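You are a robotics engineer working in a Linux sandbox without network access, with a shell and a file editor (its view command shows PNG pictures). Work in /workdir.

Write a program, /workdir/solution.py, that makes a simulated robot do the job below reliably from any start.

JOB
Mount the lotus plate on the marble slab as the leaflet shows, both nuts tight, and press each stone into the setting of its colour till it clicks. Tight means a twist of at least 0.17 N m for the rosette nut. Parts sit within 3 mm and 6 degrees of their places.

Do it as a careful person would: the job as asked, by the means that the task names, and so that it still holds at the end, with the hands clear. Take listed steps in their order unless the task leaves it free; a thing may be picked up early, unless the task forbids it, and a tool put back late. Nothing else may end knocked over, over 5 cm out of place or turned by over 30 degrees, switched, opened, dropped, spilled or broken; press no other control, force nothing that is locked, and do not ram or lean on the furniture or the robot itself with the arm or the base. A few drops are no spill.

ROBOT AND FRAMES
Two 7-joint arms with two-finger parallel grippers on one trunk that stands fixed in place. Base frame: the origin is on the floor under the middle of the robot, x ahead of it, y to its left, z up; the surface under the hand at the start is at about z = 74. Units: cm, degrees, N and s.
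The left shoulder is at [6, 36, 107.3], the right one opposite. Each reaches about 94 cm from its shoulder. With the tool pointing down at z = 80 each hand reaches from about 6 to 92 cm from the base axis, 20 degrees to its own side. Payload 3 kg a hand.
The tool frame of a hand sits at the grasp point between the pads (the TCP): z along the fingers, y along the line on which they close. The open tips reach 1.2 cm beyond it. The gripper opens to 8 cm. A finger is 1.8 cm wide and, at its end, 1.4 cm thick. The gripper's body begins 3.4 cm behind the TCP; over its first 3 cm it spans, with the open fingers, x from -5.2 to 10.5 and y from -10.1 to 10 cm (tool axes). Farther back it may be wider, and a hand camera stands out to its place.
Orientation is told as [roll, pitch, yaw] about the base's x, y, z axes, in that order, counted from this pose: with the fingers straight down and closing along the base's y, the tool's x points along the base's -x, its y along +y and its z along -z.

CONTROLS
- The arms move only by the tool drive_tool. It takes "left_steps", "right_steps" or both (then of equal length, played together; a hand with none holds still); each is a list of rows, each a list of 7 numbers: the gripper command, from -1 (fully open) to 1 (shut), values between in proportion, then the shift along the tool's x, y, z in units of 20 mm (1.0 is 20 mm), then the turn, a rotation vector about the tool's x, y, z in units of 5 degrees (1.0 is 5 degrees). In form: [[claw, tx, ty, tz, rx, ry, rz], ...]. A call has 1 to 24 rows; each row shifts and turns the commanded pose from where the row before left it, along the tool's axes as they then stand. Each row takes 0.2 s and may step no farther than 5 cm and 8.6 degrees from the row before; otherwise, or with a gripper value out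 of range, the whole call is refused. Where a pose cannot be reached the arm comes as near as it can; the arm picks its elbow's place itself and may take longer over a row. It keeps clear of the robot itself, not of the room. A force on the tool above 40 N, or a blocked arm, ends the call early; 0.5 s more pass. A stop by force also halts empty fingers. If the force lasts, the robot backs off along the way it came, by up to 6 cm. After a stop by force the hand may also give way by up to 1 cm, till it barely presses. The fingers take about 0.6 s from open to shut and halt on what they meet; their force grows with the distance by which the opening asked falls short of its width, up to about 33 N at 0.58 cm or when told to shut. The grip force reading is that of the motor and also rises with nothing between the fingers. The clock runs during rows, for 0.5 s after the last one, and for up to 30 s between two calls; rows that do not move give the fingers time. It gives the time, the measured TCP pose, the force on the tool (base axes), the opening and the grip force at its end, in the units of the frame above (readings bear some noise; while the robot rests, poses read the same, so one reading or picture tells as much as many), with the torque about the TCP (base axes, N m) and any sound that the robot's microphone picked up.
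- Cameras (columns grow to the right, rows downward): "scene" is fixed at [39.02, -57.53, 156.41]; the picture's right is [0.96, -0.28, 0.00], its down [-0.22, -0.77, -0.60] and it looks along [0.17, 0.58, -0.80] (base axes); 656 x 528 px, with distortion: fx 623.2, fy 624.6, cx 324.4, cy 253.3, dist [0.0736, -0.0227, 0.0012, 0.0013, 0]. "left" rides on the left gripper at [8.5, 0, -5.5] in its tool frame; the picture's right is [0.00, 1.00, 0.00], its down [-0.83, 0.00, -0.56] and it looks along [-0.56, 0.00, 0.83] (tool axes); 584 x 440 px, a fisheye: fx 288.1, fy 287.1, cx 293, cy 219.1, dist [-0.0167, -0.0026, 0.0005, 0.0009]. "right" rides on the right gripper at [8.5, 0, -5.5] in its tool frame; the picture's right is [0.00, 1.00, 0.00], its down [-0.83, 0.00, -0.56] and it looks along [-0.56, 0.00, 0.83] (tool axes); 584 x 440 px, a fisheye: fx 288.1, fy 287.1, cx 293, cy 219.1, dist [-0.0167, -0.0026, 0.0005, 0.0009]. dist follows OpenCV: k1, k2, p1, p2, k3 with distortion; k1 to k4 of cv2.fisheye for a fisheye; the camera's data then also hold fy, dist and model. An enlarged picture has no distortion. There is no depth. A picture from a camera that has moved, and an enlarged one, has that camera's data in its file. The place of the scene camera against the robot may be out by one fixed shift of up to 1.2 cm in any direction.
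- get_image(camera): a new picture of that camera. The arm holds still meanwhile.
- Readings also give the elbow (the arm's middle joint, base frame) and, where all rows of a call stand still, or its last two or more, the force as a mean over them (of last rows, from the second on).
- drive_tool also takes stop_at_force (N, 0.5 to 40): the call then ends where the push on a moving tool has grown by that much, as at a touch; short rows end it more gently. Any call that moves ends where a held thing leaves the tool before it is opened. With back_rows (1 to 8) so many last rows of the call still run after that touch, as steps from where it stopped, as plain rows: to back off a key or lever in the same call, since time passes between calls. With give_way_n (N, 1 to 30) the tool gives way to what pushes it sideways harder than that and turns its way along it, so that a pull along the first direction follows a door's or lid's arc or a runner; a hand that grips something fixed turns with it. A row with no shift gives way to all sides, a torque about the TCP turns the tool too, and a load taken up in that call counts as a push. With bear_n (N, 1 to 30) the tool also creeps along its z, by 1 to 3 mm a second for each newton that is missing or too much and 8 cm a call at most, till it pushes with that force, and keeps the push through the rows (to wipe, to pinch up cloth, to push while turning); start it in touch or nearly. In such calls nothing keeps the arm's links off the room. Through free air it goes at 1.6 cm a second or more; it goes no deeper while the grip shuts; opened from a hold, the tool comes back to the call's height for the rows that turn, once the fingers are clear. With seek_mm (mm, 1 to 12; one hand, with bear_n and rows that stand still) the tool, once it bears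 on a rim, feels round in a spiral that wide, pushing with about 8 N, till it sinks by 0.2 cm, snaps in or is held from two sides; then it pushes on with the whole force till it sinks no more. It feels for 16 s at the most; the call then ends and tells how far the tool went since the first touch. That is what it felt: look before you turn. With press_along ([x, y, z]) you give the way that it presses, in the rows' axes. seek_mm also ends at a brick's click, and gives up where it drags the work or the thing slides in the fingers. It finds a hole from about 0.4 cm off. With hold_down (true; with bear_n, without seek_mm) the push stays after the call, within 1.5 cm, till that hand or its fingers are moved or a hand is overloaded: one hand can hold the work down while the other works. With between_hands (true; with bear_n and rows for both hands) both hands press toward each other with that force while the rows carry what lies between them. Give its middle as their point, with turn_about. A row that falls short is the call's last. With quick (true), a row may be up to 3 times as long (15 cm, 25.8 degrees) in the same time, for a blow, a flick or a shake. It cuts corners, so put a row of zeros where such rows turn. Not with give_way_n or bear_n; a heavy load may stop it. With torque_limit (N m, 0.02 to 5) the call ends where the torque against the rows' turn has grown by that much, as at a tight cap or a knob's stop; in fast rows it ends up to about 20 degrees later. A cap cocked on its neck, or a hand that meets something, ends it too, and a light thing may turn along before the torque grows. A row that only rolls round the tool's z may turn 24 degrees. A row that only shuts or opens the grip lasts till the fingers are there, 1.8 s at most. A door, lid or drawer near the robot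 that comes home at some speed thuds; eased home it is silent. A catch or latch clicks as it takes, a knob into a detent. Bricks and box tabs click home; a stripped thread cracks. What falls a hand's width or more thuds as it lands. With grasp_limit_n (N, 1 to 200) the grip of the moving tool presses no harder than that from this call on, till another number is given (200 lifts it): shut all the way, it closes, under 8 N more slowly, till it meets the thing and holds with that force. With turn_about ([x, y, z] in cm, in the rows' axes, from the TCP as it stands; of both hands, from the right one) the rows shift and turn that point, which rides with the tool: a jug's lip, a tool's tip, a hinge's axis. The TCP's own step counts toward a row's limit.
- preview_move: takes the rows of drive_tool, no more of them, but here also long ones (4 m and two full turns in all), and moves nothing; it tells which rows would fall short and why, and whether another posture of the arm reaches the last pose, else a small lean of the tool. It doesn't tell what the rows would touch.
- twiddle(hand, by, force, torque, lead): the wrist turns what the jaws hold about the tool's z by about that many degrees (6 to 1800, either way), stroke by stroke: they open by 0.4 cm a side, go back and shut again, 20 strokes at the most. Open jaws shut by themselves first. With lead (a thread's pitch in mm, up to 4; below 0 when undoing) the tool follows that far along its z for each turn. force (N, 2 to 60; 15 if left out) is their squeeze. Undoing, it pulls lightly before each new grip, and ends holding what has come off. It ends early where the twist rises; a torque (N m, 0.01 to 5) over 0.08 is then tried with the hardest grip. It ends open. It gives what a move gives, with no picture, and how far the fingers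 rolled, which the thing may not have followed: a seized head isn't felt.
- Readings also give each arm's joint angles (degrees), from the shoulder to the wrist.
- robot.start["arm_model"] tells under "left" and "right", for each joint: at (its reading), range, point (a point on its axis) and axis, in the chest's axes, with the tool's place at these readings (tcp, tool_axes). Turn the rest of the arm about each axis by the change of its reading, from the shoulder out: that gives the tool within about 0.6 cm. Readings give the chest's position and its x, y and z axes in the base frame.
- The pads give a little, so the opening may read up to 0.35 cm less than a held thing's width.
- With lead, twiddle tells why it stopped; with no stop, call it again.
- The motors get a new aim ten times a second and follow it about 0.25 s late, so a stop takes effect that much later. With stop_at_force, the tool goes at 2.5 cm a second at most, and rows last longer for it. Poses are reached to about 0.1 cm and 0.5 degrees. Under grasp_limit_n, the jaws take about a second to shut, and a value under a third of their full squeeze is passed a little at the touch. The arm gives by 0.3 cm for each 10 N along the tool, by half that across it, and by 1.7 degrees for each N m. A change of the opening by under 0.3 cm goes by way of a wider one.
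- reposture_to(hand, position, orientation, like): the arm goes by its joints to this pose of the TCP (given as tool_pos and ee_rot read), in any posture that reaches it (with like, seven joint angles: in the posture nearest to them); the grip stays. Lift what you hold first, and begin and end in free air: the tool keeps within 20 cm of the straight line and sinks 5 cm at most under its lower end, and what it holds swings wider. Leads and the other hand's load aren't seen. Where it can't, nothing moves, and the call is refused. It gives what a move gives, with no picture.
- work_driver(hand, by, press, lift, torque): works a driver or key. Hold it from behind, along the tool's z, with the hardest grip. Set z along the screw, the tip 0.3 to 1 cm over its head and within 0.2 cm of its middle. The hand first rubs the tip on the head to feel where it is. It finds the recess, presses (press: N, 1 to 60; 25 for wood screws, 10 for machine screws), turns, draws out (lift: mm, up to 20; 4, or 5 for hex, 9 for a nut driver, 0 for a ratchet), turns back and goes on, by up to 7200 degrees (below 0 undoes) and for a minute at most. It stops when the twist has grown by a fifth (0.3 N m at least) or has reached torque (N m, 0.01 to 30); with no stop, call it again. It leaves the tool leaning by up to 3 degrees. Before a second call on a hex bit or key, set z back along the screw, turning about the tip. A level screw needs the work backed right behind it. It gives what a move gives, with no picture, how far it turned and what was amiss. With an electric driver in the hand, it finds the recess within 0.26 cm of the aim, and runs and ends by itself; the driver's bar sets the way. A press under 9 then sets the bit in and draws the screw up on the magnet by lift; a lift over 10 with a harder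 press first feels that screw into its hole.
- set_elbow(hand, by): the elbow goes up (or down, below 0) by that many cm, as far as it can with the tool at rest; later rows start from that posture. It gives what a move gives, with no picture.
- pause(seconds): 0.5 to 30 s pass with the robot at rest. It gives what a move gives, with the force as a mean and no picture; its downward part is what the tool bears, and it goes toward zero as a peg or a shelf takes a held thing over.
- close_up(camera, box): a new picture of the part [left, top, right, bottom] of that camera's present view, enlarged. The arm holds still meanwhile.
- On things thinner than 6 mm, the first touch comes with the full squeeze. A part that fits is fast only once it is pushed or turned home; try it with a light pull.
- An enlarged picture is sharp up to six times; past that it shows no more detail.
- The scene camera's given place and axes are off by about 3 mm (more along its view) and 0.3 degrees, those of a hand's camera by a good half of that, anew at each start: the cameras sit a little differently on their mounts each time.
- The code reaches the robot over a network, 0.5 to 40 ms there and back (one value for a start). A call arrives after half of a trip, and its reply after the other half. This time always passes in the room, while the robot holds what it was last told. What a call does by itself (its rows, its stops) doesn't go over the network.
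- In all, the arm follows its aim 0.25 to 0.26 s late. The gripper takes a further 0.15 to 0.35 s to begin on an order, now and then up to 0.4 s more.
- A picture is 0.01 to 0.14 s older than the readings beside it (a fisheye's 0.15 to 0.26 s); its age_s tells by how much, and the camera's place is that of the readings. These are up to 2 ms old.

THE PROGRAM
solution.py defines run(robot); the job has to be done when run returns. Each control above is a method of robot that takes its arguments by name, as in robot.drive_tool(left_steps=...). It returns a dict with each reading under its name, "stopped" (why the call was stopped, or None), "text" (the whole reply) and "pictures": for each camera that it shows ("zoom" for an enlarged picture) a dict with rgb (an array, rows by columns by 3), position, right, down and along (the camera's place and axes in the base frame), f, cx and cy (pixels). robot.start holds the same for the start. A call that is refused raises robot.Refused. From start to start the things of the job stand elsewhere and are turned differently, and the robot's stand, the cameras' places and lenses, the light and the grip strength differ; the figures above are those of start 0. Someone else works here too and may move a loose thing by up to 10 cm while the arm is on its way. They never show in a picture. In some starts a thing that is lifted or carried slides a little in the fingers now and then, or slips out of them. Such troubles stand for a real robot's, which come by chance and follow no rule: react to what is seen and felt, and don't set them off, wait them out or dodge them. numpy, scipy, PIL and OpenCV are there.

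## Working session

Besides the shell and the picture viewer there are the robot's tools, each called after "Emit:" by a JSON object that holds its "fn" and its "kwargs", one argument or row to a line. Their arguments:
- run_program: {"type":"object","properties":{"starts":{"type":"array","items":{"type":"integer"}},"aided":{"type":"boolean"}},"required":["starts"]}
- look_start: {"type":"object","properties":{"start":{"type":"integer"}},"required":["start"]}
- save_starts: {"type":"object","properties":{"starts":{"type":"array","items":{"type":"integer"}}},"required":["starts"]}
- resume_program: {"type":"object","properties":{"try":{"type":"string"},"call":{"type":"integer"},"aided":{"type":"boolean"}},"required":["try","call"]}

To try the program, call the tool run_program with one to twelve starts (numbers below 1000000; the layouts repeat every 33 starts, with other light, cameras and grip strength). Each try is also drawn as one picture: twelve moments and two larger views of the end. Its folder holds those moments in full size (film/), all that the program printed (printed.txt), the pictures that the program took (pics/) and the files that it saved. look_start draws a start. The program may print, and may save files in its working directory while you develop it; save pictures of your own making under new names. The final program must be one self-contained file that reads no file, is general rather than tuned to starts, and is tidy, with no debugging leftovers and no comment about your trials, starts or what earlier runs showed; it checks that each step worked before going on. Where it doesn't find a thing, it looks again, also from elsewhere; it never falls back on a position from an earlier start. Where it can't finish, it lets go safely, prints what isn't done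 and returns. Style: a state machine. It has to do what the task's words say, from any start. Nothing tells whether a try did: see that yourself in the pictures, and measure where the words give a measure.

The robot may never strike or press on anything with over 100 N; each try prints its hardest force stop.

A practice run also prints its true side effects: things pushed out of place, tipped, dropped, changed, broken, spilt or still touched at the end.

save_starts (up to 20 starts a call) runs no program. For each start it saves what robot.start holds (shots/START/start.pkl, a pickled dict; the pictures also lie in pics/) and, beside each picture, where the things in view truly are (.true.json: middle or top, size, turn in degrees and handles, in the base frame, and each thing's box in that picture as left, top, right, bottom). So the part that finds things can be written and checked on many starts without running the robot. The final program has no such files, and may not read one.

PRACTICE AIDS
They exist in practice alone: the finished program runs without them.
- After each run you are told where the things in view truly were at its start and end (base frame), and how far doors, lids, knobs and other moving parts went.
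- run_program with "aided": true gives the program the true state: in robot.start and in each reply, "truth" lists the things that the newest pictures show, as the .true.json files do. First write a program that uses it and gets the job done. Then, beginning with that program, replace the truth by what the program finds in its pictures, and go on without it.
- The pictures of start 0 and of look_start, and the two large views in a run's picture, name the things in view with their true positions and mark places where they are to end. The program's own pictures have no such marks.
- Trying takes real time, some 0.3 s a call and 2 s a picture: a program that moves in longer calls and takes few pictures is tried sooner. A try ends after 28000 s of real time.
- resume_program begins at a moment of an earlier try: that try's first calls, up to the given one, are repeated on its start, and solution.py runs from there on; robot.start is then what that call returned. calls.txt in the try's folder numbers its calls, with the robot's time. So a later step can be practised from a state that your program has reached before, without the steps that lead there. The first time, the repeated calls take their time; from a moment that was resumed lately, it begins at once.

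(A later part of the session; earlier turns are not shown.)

```bash
cd /workdir/dev; grep -l -i twiddle e*.py; cat e4.py e5.py e6.py e7.py | cut -c1-220; for r in 007 008 009; do echo == $r; cut -c1-230 ../runs/${r}_start12/printed.txt | head -50; done
```

```text
e4.py
e6.py
def run(robot):
    b=B(robot); h='left'
    b.move('right',[45,-40,105],down())
    P=np.array([70.5,21.035,80])
    b.gap(h,4.4)
    b.move(h,P,down())
    for k in range(2): b.last=robot.pause(seconds=0.5); show(b.last,h,'pause')
    for k in range(2): show(b.drive(h,[[b.g[h],0,0,0,0,0,0]]),h,'zero')
    for k in range(3): b.move(h,P,down())
    for k in range(3): show(b.drive(h,[[b.g[h],0.025,0,0,0,0,0]]),h,'0.5mm')
    b.move(h,P,down())
    P[2]=75.2+0.95+1.2
    b.move(h,P,down(),step=1,stop_at_force=5)
    b.move(h,P,down(),step=1,stop_at_force=5)
    show(b.drive(h,[[1,0,0,0,0,0,0]]),h,'grip'); b.g[h]=1
    shot(b,h,P,4)
    b.move(h,P+[0,0,5.5],down(),step=2)
    b.last=robot.pause(seconds=1); show(b.last,h,'lifted')
    b.img(h,'held');shot(b,h,b.pose(h)[0]-[0,0,1.7],10,'heldz')
    Q=np.array([66,0,78.9+2.15+0.8])
    b.move(h,Q,down(-90)); b.move(h,Q,down(-90))
    b.img(h,'above');shot(b,h,[66,8.8,79],2.5,'above1');shot(b,h,[66,-8.8,79],2.5,'above2')
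    b.img('scene')
    Q[2]=77.2+2.15-0.3
    show(b.move(h,Q,down(-90),step=0.3,stop_at_force=6),h,'down')
    shot(b,h,[66,8.8,78],2.5);shot(b,h,[66,-8.8,78],2.5)
    b.gap(h,4.6); b.move(h,Q+[0,0,8],down(-90))
    b.img(h,'mounted'); b.last=robot.get_image(camera=h); print(tr(b,'lotus plate'))
    # nut
    N=np.array([52.8,7.3,75.2+0.25+1.2])
    b.gap(h,4); b.move(h,N+[0,0,6],down(-90)); b.move(h,N+[0,0,1.5],down(-90));b.move(h,N,down(-90),step=0.5,stop_at_force=5)
    show(b.drive(h,[[1,0,0,0,0,0,0]]),h,'grip'); b.g[h]=1
    b.move(h,N+[0,0,5],down(-90)); shot(b,h,b.pose(h)[0],2.5,'nutheld')
    S=np.array([66,8.8,78.9+1.45+0.6])
    b.move(h,S,down(0));b.move(h,S,down(0)); shot(b,h,b.pose(h)[0]-[0,0,1.5],2.5,'nutabove')
    show(b.move(h,S-[0,0,2],down(0),step=0.2,stop_at_force=3),h,'touch')
    shot(b,h,b.pose(h)[0]-[0,0,1.5],2.5,'nuttouch')
    for k in range(1):
        b.last=robot.twiddle(hand=h,by=720,force=15,torque=0.22,lead=1.0); show(b.last,h,'twiddle')
        print(b.last['text'])
        shot(b,h,b.pose(h)[0]-[0,0,1.5],2.5)
def run(robot):
    b=B(robot); h='right'
    np.set_printoptions(suppress=True,precision=2,linewidth=200)
    cmd=b.pose(h)
    def go(p,R,tag='',n=None,**k):
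        nonlocal cmd
        o=b.drive(h,b.rows(h,p,R,n=n,frm=cmd),**k); cmd=(np.array(p,float),R); q,Q=b.pose(h)
        print(tag,np.array(p),'err',q-p,np.degrees(Rot.from_matrix(Q@R.T).as_rotvec()),o['stopped'],o['time'])
    rng=np.random.default_rng(0)
    for P,R in [([60,-15,88],down()),([76,0,88],down(60))]:
        P=np.array(P,float)
        go(P,R,'far')
        for rep in range(3):
            go(P+[0,0,2],R,'up'); go(P,R,'down1',n=1)
        for rep in range(2):
            go(P+[0,0,2],R,'up')
            for i in range(1,6): go(P+[0,0,2-0.4*i],R,' d.4',n=1)
        go(P+[0,0,2],R,'up'); go(P,R,'down10',n=10)
        go(P+[0,0,2],R,'up'); go(P,R,'down10f',n=10,stop_at_force=10)
        for i in range(1,9): go(P+[0.04*i,0,0],R,' x.04',n=1)
        for i in range(1,7): go(P+[0.32,0.04*i,0],R,' y.04',n=1)
        for i in range(5): go(P+rng.normal(size=3)*0.5,R,' rnd',n=1)
def run(robot):
    b=B(robot); h='left'; b.g[h]=0
    N=np.array([52.8,7.3,75.2+0.3+1.2])
    b.gap(h,3.8); b.move(h,N+[0,0,6],down(0)); exact(b,h,N+[0,0,2],down(0),0.1);b.move(h,N,down(0),step=0.5,stop_at_force=5); exact(b,h,N,down(0))
    show(b.drive(h,[[1,0,0,0,0,0,0]]),h,'grip'); b.g[h]=1
    b.move(h,N+[0,0,5],down(0)); shot(b,h,b.pose(h)[0]-[0,0,0.7],2.5,'nutheld')
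    S=np.array([66,8.8,78.9+1.5+0.25])
    b.move(h,S+[0,0,1],down(0));exact(b,h,S,down(0)); shot(b,h,b.pose(h)[0]-[0,0,1.5],2.5,'nutabove')
    show(b.move(h,S-[0,0,2],down(0),step=0.1,stop_at_force=3),h,'touch')
    shot(b,h,b.pose(h)[0]-[0,0,1.5],2.5,'nuttouch')
    for k in range(4):
        b.last=robot.twiddle(hand=h,by=720 if k<2 else 1800,force=15,torque=0.22,lead=1.0); show(b.last,h,'twiddle')
        shot(b,h,b.pose(h)[0]-[0,0,1.5],2.5,'nt%d'%k)
        b.last=robot.get_image(camera=h); print(tr(b,'rosette nut'))
        if b.last['stopped']: break
def run(robot):
    b=B(robot); h='left'; b.g[h]=0
    show(b.drive(h,[[1,0,0,0,0,0,0]]),h,'grip'); b.g[h]=1
    for k in range(14):
        o=b.drive(h,[[1,0,0,0,0,0,0.4]]+[[1,0,0,0,0,0,0]]*3); show(o,h,'turn')
    b.last=robot.get_image(camera=h); print(tr(b,'rosette nut'),tr(b,'marble slab'))
    b.gap(h,4); q,R=b.pose(h); b.move(h,q+[0,0,8],R); b.move(h,[50,35,100],down())
    h='right'
    for name,N,H,depth,S,rim in [('red stone',[47.8,-7,74],2.7,1.2,[66.03,0.07],79.0),('orange stone',[55.3,-19.9,75.2],1.7,0.9,[66.03-3.11,0.07+3.11],78.2),('blue stone',[64.4,-15.1,75.2],1.7,0.9,[66.03+3.11,0.07-3.11],
        N=np.array(N)+[0,0,H-depth+1.2]; R=down(0 if H>2 else 45)
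        b.gap(h,H+1); b.move(h,N+[0,0,6],R); exact(b,h,N+[0,0,2],R,0.15);b.move(h,N,R,step=0.5,stop_at_force=5); exact(b,h,N,R,0.08)
        show(b.drive(h,[[1,0,0,0,0,0,0]]),h,'grip'); b.g[h]=1; off=b.pose(h)[0]-N
        b.move(h,N+[0,0,8],R); shot(b,h,b.pose(h)[0]-[0,0,1.2],2.5,name[:3]+'held')
        S=np.array([*S,rim+H-depth+1.2+0.2])+off
        b.move(h,S+[0,0,3],R);shot(b,h,b.pose(h)[0]-[0,0,3],4,name[:3]+'hover');exact(b,h,S,R); shot(b,h,b.pose(h)[0]-[0,0,2],2.5,name[:3]+'above')
        for k in range(22):
            o=b.drive(h,[[1,0,0,0.05,0,0,0]]+[[1,0,0,0,0,0,0]]*3); show(o,h,'push %.2f'%(o[h+'_tool_pos'][2]-S[2]+0.2))
            if o['stopped'] or o[h+'_ft_force'][2]>30: break
        shot(b,h,b.pose(h)[0]-[0,0,2],2.5,name[:3]+'in')
        b.gap(h,H+0.4); b.move(h,S+[0,0,5],R); shot(b,h,[66,0,78],6)
        b.last=robot.get_image(camera=h); print(tr(b,name))
== 007
far [ 60. -15.  88.] err [0.07 0.09 0.01] [-0.1  0.1  0.1] None 2.0
up [ 60. -15.  90.] err [0.   0.   0.14] [0. 0. 0.] None 2.7
down1 [ 60. -15.  88.] err [0.08 0.08 0.1 ] [0.  0.  0.1] None 3.4
up [ 60. -15.  90.] err [0.11 0.05 0.06] [0. 0. 0.] None 4.1
down1 [ 60. -15.  88.] err [ 0.09 -0.04 -0.1 ] [0.  0.  0.1] None 4.9
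up [ 60. -15.  90.] err [ 0.05 -0.04 -0.04] [0. 0. 0.] None 5.6
down1 [ 60. -15.  88.] err [-0.02 -0.02  0.1 ] [0.  0.  0.1] None 6.3
up [ 60. -15.  90.] err [ 0.07 -0.01 -0.05] [0. 0. 0.] None 7.0
 d.4 [ 60.  -15.   89.6] err [0.08 0.   0.01] [0.  0.  0.1] None 7.7
 d.4 [ 60.  -15.   89.2] err [ 0.1   0.   -0.01] [0.  0.  0.1] None 8.4
 d.4 [ 60.  -15.   88.8] err [ 0.09  0.03 -0.06] [0.  0.  0.1] None 9.2
 d.4 [ 60.  -15.   88.4] err [ 0.1   0.04 -0.07] [0.  0.  0.1] None 9.9
 d.4 [ 60. -15.  88.] err [ 0.14 -0.06 -0.06] [0.  0.  0.1] None 10.6
up [ 60. -15.  90.] err [ 0.1  -0.17  0.03] [0. 0. 0.] None 11.3
 d.4 [ 60.  -15.   89.6] err [ 0.09 -0.14 -0.01] [0.  0.  0.1] None 12.0
 d.4 [ 60.  -15.   89.2] err [ 0.07 -0.06  0.06] [0.  0.  0.1] None 12.7
 d.4 [ 60.  -15.   88.8] err [ 0.11 -0.06  0.02] [0.  0.  0.1] None 13.4
 d.4 [ 60.  -15.   88.4] err [ 0.08 -0.07  0.04] [0.  0.  0.1] None 14.2
 d.4 [ 60. -15.  88.] err [ 0.07 -0.06  0.04] [0.  0.  0.1] None 14.9
up [ 60. -15.  90.] err [0.01 0.02 0.11] [0. 0. 0.] None 15.6
down10 [ 60. -15.  88.] err [ 0.    0.   -0.04] [0.  0.  0.1] None 18.1
up [ 60. -15.  90.] err [ 0.03 -0.02 -0.03] [0. 0. 0.] None 18.8
down10f [ 60. -15.  88.] err [-0.04 -0.01  0.02] [0.  0.  0.1] None 21.4
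 x.04 [ 60.04 -15.    88.  ] err [-0.07 -0.01  0.05] [0.  0.  0.1] None 22.1
 x.04 [ 60.08 -15.    88.  ] err [ 0.01 -0.04  0.02] [0. 0. 0.] None 22.8
 x.04 [ 60.12 -15.    88.  ] err [-0.03 -0.04  0.03] [0.  0.  0.1] None 23.5
 x.04 [ 60.16 -15.    88.  ] err [0.03 0.01 0.03] [0.  0.  0.1] None 24.2
 x.04 [ 60.2 -15.   88. ] err [0.   0.01 0.04] [0.  0.  0.1] None 24.9
 x.04 [ 60.24 -15.    88.  ] err [-0.01 -0.08  0.04] [0. 0. 0.] None 25.6
 x.04 [ 60.28 -15.    88.  ] err [-0.06 -0.07  0.03] [0.  0.  0.1] None 26.3
 x.04 [ 60.32 -15.    88.  ] err [ 0.   -0.04  0.03] [0.  0.  0.1] None 27.1
 y.04 [ 60.32 -14.96  88.  ] err [ 0.   -0.09  0.04] [0. 0. 0.] None 27.8
 y.04 [ 60.32 -14.92  88.  ] err [-0.05 -0.03  0.04] [0. 0. 0.] None 28.5
 y.04 [ 60.32 -14.88  88.  ] err [ 0.02 -0.01  0.04] [0.  0.  0.1] None 29.2
 y.04 [ 60.32 -14.84  88.  ] err [-0.01  0.03  0.03] [0.  0.  0.1] None 29.9
 y.04 [ 60.32 -14.8   88.  ] err [ 0.   -0.02  0.03] [0.  0.  0.1] None 30.6
 y.04 [ 60.32 -14.76  88.  ] err [ 0.   -0.06  0.03] [0.  0.  0.1] None 31.4
 rnd [ 60.06 -15.07  88.32] err [0.02 0.06 0.01] [0. 0. 0.] None 32.1
 rnd [ 60.05 -15.27  88.18] err [0.02 0.02 0.07] [0. 0. 0.] None 32.8
 rnd [ 60.65 -14.53  87.65] err [-0.06 -0.09  0.02] [0.  0.  0.1] None 33.5
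 rnd [ 59.37 -15.31  88.02] err [ 0.02 -0.17 -0.07] [ 0.1 -0.1  0. ] None 34.2
 rnd [ 58.84 -15.11  87.38] err [-0.03 -0.03 -0.08] [0.  0.  0.1] None 34.9
far [76.  0. 88.] err [-0.18 -0.05 -0.03] [-0.12  0.19  0.1 ] None 37.9
up [76.  0. 90.] err [-0.16  0.01  0.04] [0. 0. 0.] None 39.1
down1 [76.  0. 88.] err [-0.21 -0.05 -0.04] [-0.09  0.05 -0.1 ] None 39.8
up [76.  0. 90.] err [-0.16 -0.18  0.01] [-0.09  0.05 -0.1 ] None 40.5
down1 [76.  0. 88.] err [-0.08 -0.13  0.12] [-0.09  0.05  0.  ] None 41.3
up [76.  0. 90.] err [-0.04 -0.14  0.08] [-0.09  0.05 -0.1 ] None 42.1
down1 [76.  0. 88.] err [-0.1   0.04  0.09] [-0.09  0.05  0.  ] None 42.8
up [76.  0. 90.] err [-0.06 -0.05 -0.02] [-0.09  0.05 -0.1 ] None 43.5
== 008
gap 3.8 3.77 0.0 None 29.0
move left [52.8  7.3 82.7] -> [52.7   7.33 82.58] err [-0.1   0.03 -0.12] [-0.1  0.2  0.1] None F [-0.9, -0.1, -0.6] gap 3.77 t 31.9
exact [52.8  7.3 78.7] [-0.01 -0.06 -0.06] 2
move left [52.8  7.3 76.7] -> [52.69  7.23 76.75] err [-0.11 -0.07  0.05] [ 0.2 -0.2 -0.1] None F [0.8, 0.0, 0.4] gap 3.77 t 34.7
exact [52.8  7.3 76.7] [ 0.   -0.05 -0.02] 4
grip t 39.4 [52.85, 7.24, 76.69] [-0.2, 0.0, 0.2] F [0.0, 0.2, 0.4] M [0.03, -0.02, 0.0] gap 2.49 39.0 | None | [] []
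move left [52.8  7.3 81.7] -> [52.75  7.48 81.73] err [-0.05  0.18  0.03] [-0.2 -0.   0.2] None F [0.0, -0.1, -0.5] gap 2.49 t 40.4
move left [66.    8.8  81.65] -> [65.95  8.81 81.53] err [-0.05  0.01 -0.12] [ 0.   0.  -0.3] None F [-0.1, 0.2, 0.0] gap 2.49 t 41.8
exact [66.    8.8  80.65] [-0.02  0.01  0.04] 3
move left [66.    8.8  78.65] -> [66.08  8.75 80.24] err [ 0.08 -0.05  1.59] [-0.5  0.2 -0.3] stopped in row 7 (left hand): the force on the tool changed by as much as was asked; the commanded pose now lies on the row's line, as f
touch t 45.8 [66.08, 8.75, 80.24] [-0.5, 0.2, -0.3] F [0.0, 0.7, 0.2] M [0.0, -0.02, 0.0] gap 2.49 38.9 | stopped in row 7 (left hand): the force on the tool changed by as much as was asked; the commanded pose now lies on the row'
twiddle t 87.9 [65.94, 8.81, 80.15] [-0.3, -0.6, -180.0] F [-0.9, -0.2, -0.1] M [-0.02, 0.01, 0.01] gap 4.0 0.0 | None | ['fingers rolled: 720.0', 'strokes: 5'] ['fingers rolled', 'strokes']
[([66.0, 8.8, 79.2], -43.0, 0), ([47.0, 5.7, 74.9], 109.0, 0)]
twiddle t 141.2 [66.02, 8.82, 80.0] [0.0, -0.5, 179.6] F [-0.3, -0.8, -0.8] M [0.01, 0.0, -0.02] gap 3.93 0.0 | None | ['fingers rolled: 720.0', 'strokes: 5'] ['fingers rolled', 'strokes']
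[([66.0, 8.8, 78.9], -51.0, 0), ([47.0, 5.7, 74.9], 109.0, 0)]
twiddle t 204.9 [65.92, 8.75, 79.81] [-0.4, -0.6, 119.8] F [0.2, -0.6, 0.1] M [0.01, -0.02, 0.0] gap 3.8 0.1 | None | ['fingers rolled: 960.0', 'strokes: 6'] ['fingers rolled', 'strokes']
[([65.9, 8.8, 78.7], 68.0, 0), ([47.0, 5.7, 74.9], 109.0, 0)]
twiddle t 241.0 [65.9, 8.79, 79.8] [0.1, 0.5, -69.1] F [0.7, -0.2, 0.4] M [0.01, -0.01, -0.05] gap 3.83 0.1 | the twist at the wrist rose to the torque asked for | ['fingers rolled: 184.0', 'strokes: 4', 'stopped: the twist at the
[([65.9, 8.8, 78.7], 62.0, 0), ([47.0, 5.7, 74.9], 109.0, 0)]
== 009
grip t 242.1 [65.92, 8.82, 79.81] [0.0, 0.5, -68.9] F [-1.0, 0.4, 0.8] M [0.02, -0.04, -0.04] gap 2.4 39.2 | None | [] []
turn t 243.4 [65.91, 8.81, 79.81] [0.0, 0.5, -70.6] F [-1.8, -0.1, 0.3] M [-0.03, 0.17, 0.19] gap 2.4 39.1 | None | [] []
turn t 244.8 [65.92, 8.81, 79.8] [0.0, 0.5, -72.4] F [-1.9, -0.3, -0.8] M [-0.03, -0.16, 0.12] gap 2.4 39.3 | None | [] []
turn t 246.1 [65.92, 8.81, 79.8] [0.0, 0.5, -74.6] F [1.9, -0.6, 0.0] M [-0.06, -0.04, 0.25] gap 2.4 38.7 | None | [] []
turn t 247.4 [65.92, 8.81, 79.8] [0.0, 0.5, -76.3] F [-2.5, 0.9, 1.6] M [0.0, -0.23, 0.11] gap 2.41 39.1 | None | [] []
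turn t 248.7 [65.92, 8.81, 79.8] [0.0, 0.5, -78.4] F [-0.6, 0.4, 0.9] M [0.04, 0.14, 0.23] gap 2.41 38.8 | None | [] []
turn t 250.0 [65.92, 8.82, 79.79] [0.0, 0.5, -80.5] F [0.4, -0.8, 0.7] M [-0.05, -0.17, 0.26] gap 2.45 39.1 | None | [] []
turn t 251.3 [65.92, 8.83, 79.79] [0.0, 0.5, -82.6] F [-0.4, -0.3, -0.3] M [-0.03, -0.17, 0.13] gap 2.43 39.4 | None | [] []
turn t 252.6 [65.92, 8.83, 79.79] [0.0, 0.5, -84.6] F [-1.2, 0.4, 2.1] M [0.03, 0.17, 0.18] gap 2.44 39.1 | None | [] []
turn t 253.9 [65.92, 8.82, 79.79] [0.0, 0.5, -86.7] F [3.5, -0.6, 0.3] M [-0.02, 0.11, 0.28] gap 2.45 38.8 | None | [] []
turn t 255.3 [65.92, 8.82, 79.79] [0.0, 0.5, -88.6] F [-1.5, 1.9, 0.7] M [0.04, -0.04, 0.16] gap 2.45 39.2 | None | [] []
turn t 256.6 [65.92, 8.79, 79.79] [0.0, 0.5, -90.7] F [-2.2, 2.2, 0.0] M [-0.05, -0.19, 0.05] gap 2.43 39.3 | None | [] []
turn t 257.9 [65.92, 8.78, 79.79] [0.0, 0.5, -92.7] F [2.0, -0.9, -0.9] M [0.0, 0.17, 0.12] gap 2.43 38.9 | None | [] []
turn t 259.2 [65.92, 8.78, 79.79] [0.0, 0.5, -94.7] F [1.4, -0.8, -0.1] M [-0.07, -0.17, 0.03] gap 2.44 38.6 | None | [] []
turn t 260.5 [65.93, 8.83, 79.79] [0.1, 0.4, -96.9] F [3.0, -1.9, -0.1] M [-0.01, 0.03, 0.09] gap 2.44 38.5 | None | [] []
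[([65.9, 8.8, 78.7], 53.0, 0), ([47.0, 5.7, 74.9], 109.0, 0)] [([66.0, 0.0, 77.0], -90.0, 0)]
gap 4 4.05 0.0 None 261.6
move left [65.92  8.83 87.78] -> [65.88  8.81 87.98] err [-0.04 -0.02  0.2 ] [0.11 0.09 0.1 ] None F [0.2, -0.1, -0.6] gap 4.05 t 262.6
move left [ 50  35 100] -> [50.08 35.06 99.7 ] err [ 0.08  0.06 -0.3 ] [-0.4  0.   0. ] None F [-0.3, -0.2, 0.8] gap 4.05 t 265.7
gap 3.7 3.71 0.2 None 266.8
move right [47.8 -7.  82.7] -> [48.02 -6.68 82.84] err [0.22 0.32 0.14] [-0.1  0.1  0.1] None F [0.7, -0.2, 0.4] gap 3.71 t 269.5
exact [47.8 -7.  78.7] [-0.06 -0.09 -0.06] 2
move right [47.8 -7.  76.7] -> [47.92 -7.07 76.73] err [ 0.12 -0.07  0.03] [0. 0. 0.] None F [0.2, 0.8, 0.0] gap 3.71 t 272.4
exact [47.8 -7.  76.7] [-0.02 -0.03 -0.07] 1
grip t 274.2 [47.77, -7.03, 76.64] [0.0, 0.0, -0.5] F [-1.2, -0.3, 0.9] M [-0.01, 0.01, 0.03] gap 2.46 39.0 | None | [] []
move right [47.8 -7.  84.7] -> [47.71 -7.03 84.7 ] err [-0.09 -0.03  0.  ] [-0.1  0.1  0. ] None F [0.4, 0.7, -1.3] gap 2.46 t 275.4
move right [66.    0.04 84.84] -> [66.    0.36 84.81] err [ 0.    0.32 -0.03] [ 0.1 -0.1  0.1] None F [0.7, 0.3, -0.9] gap 2.46 t 276.9
exact [66.    0.04 81.84] [-0.04 -0.03  0.02] 4
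push 0.11 t 281.8 [66.01, -0.08, 81.75] [-0.1, 0.2, 0.1] F [-0.2, -0.5, -0.2] M [-0.02, -0.01, 0.03] gap 2.46 38.9 | None | [] []
push -0.01 t 283.1 [66.0, -0.07, 81.63] [-0.1, 0.2, 0.1] F [0.3, -0.1, -0.1] M [0.02, 0.0, -0.01] gap 2.46 39.3 | None | [] []
push -0.01 t 284.4 [66.0, -0.07, 81.63] [-0.1, 0.2, 0.1] F [-0.7, -0.6, 0.4] M [0.01, 0.02, -0.01] gap 2.46 38.5 | None | [] []
push -0.10 t 285.8 [66.0, -0.07, 81.54] [0.0, 0.2, 0.1] F [0.0, 0.8, -0.1] M [0.01, -0.02, -0.04] gap 2.46 38.6 | None | [] []
push -0.14 t 287.1 [66.01, -0.04, 81.5] [-0.1, 0.2, 0.1] F [-0.5, 1.6, 1.3] M [0.0, 0.0, -0.02] gap 2.46 39.0 | None | [] []
push -0.15 t 288.4 [65.99, -0.03, 81.49] [0.0, 0.1, 0.1] F [0.7, 1.3, 3.1] M [0.01, -0.07, -0.02] gap 2.46 38.9 | None | [] []
push -0.46 t 289.7 [66.02, 0.04, 81.18] [0.1, 0.2, 0.1] F [1.0, 3.2, 1.5] M [0.06, -0.01, -0.04] gap 2.46 39.1 | None | [] []
push -0.52 t 291.0 [66.0, 0.04, 81.12] [0.1, 0.1, 0.1] F [1.7, 4.1, 1.7] M [0.09, -0.02, -0.01] gap 2.46 39.3 | None | [] []
push -0.59 t 292.3 [66.01, 0.01, 81.05] [0.1, 0.1, 0.1] F [1.2, 3.5, 1.5] M [0.1, -0.04, -0.04] gap 2.46 39.2 | None | [] []
push -0.76 t 293.6 [66.0, 0.03, 80.88] [0.1, 0.1, 0.1] F [1.6, 3.6, 0.0] M [0.08, -0.04, -0.02] gap 2.46 38.9 | None | [] []
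push -0.83 t 294.9 [65.99, 0.04, 80.81] [0.1, 0.1, 0.1] F [1.9, 3.8, 0.1] M [0.08, -0.06, -0.05] gap 2.46 38.7 | None | [] []
push -0.89 t 296.3 [65.99, 0.03, 80.75] [0.1, 0.1, 0.1] F [1.9, 3.8, 0.7] M [0.05, -0.02, -0.03] gap 2.46 39.0 | None | [] []
push -1.00 t 297.6 [65.99, 0.01, 80.64] [0.1, 0.1, 0.1] F [2.5, 3.9, 0.2] M [0.06, -0.08, -0.01] gap 2.46 39.4 | None | [] []
push -1.08 t 298.9 [66.0, 0.02, 80.56] [0.1, 0.1, 0.1] F [2.3, 3.4, 1.4] M [0.05, -0.07, 0.03] gap 2.46 38.8 | None | [] []
push -1.21 t 300.2 [66.04, 0.08, 80.43] [0.0, 0.1, 0.1] F [3.1, 4.3, 0.8] M [-0.04, -0.04, 0.04] gap 2.46 38.9 | None | ['heard: snap'] ['heard']
push -1.21 t 301.5 [66.04, 0.08, 80.43] [0.0, 0.1, 0.1] F [1.0, 2.0, 3.7] M [-0.03, 0.02, -0.01] gap 2.46 39.2 | None | [] []
push -1.21 t 302.8 [66.04, 0.08, 80.43] [0.0, 0.1, 0.1] F [0.8, 2.8, 2.4] M [-0.01, -0.01, -0.04] gap 2.46 38.4 | None | [] []
push -1.21 t 304.1 [66.04, 0.08, 80.43] [0.0, 0.0, 0.1] F [2.7, 3.3, 6.4] M [-0.03, 0.01, 0.01] gap 2.46 39.0 | None | [] []
push -1.21 t 305.4 [66.03, 0.07, 80.43] [0.0, 0.0, 0.1] F [2.6, 3.8, 6.5] M [-0.02, 0.01, 0.0] gap 2.46 38.7 | None | [] []
push -1.21 t 306.8 [66.04, 0.07, 80.43] [0.0, 0.0, 0.1] F [-0.9, 1.0, 9.6] M [-0.03, 0.04, 0.01] gap 2.46 38.9 | None | [] []
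push -1.21 t 308.1 [66.04, 0.08, 80.43] [0.0, 0.0, 0.1] F [-2.8, -0.1, 12.5] M [-0.06, 0.05, 0.0] gap 2.47 39.2 | None | [] []
push -1.21 t 309.4 [66.04, 0.07, 80.43] [0.0, 0.0, 0.1] F [-3.0, 0.0, 12.5] M [-0.08, -0.01, 0.02] gap 2.46 38.9 | None | [] []
```

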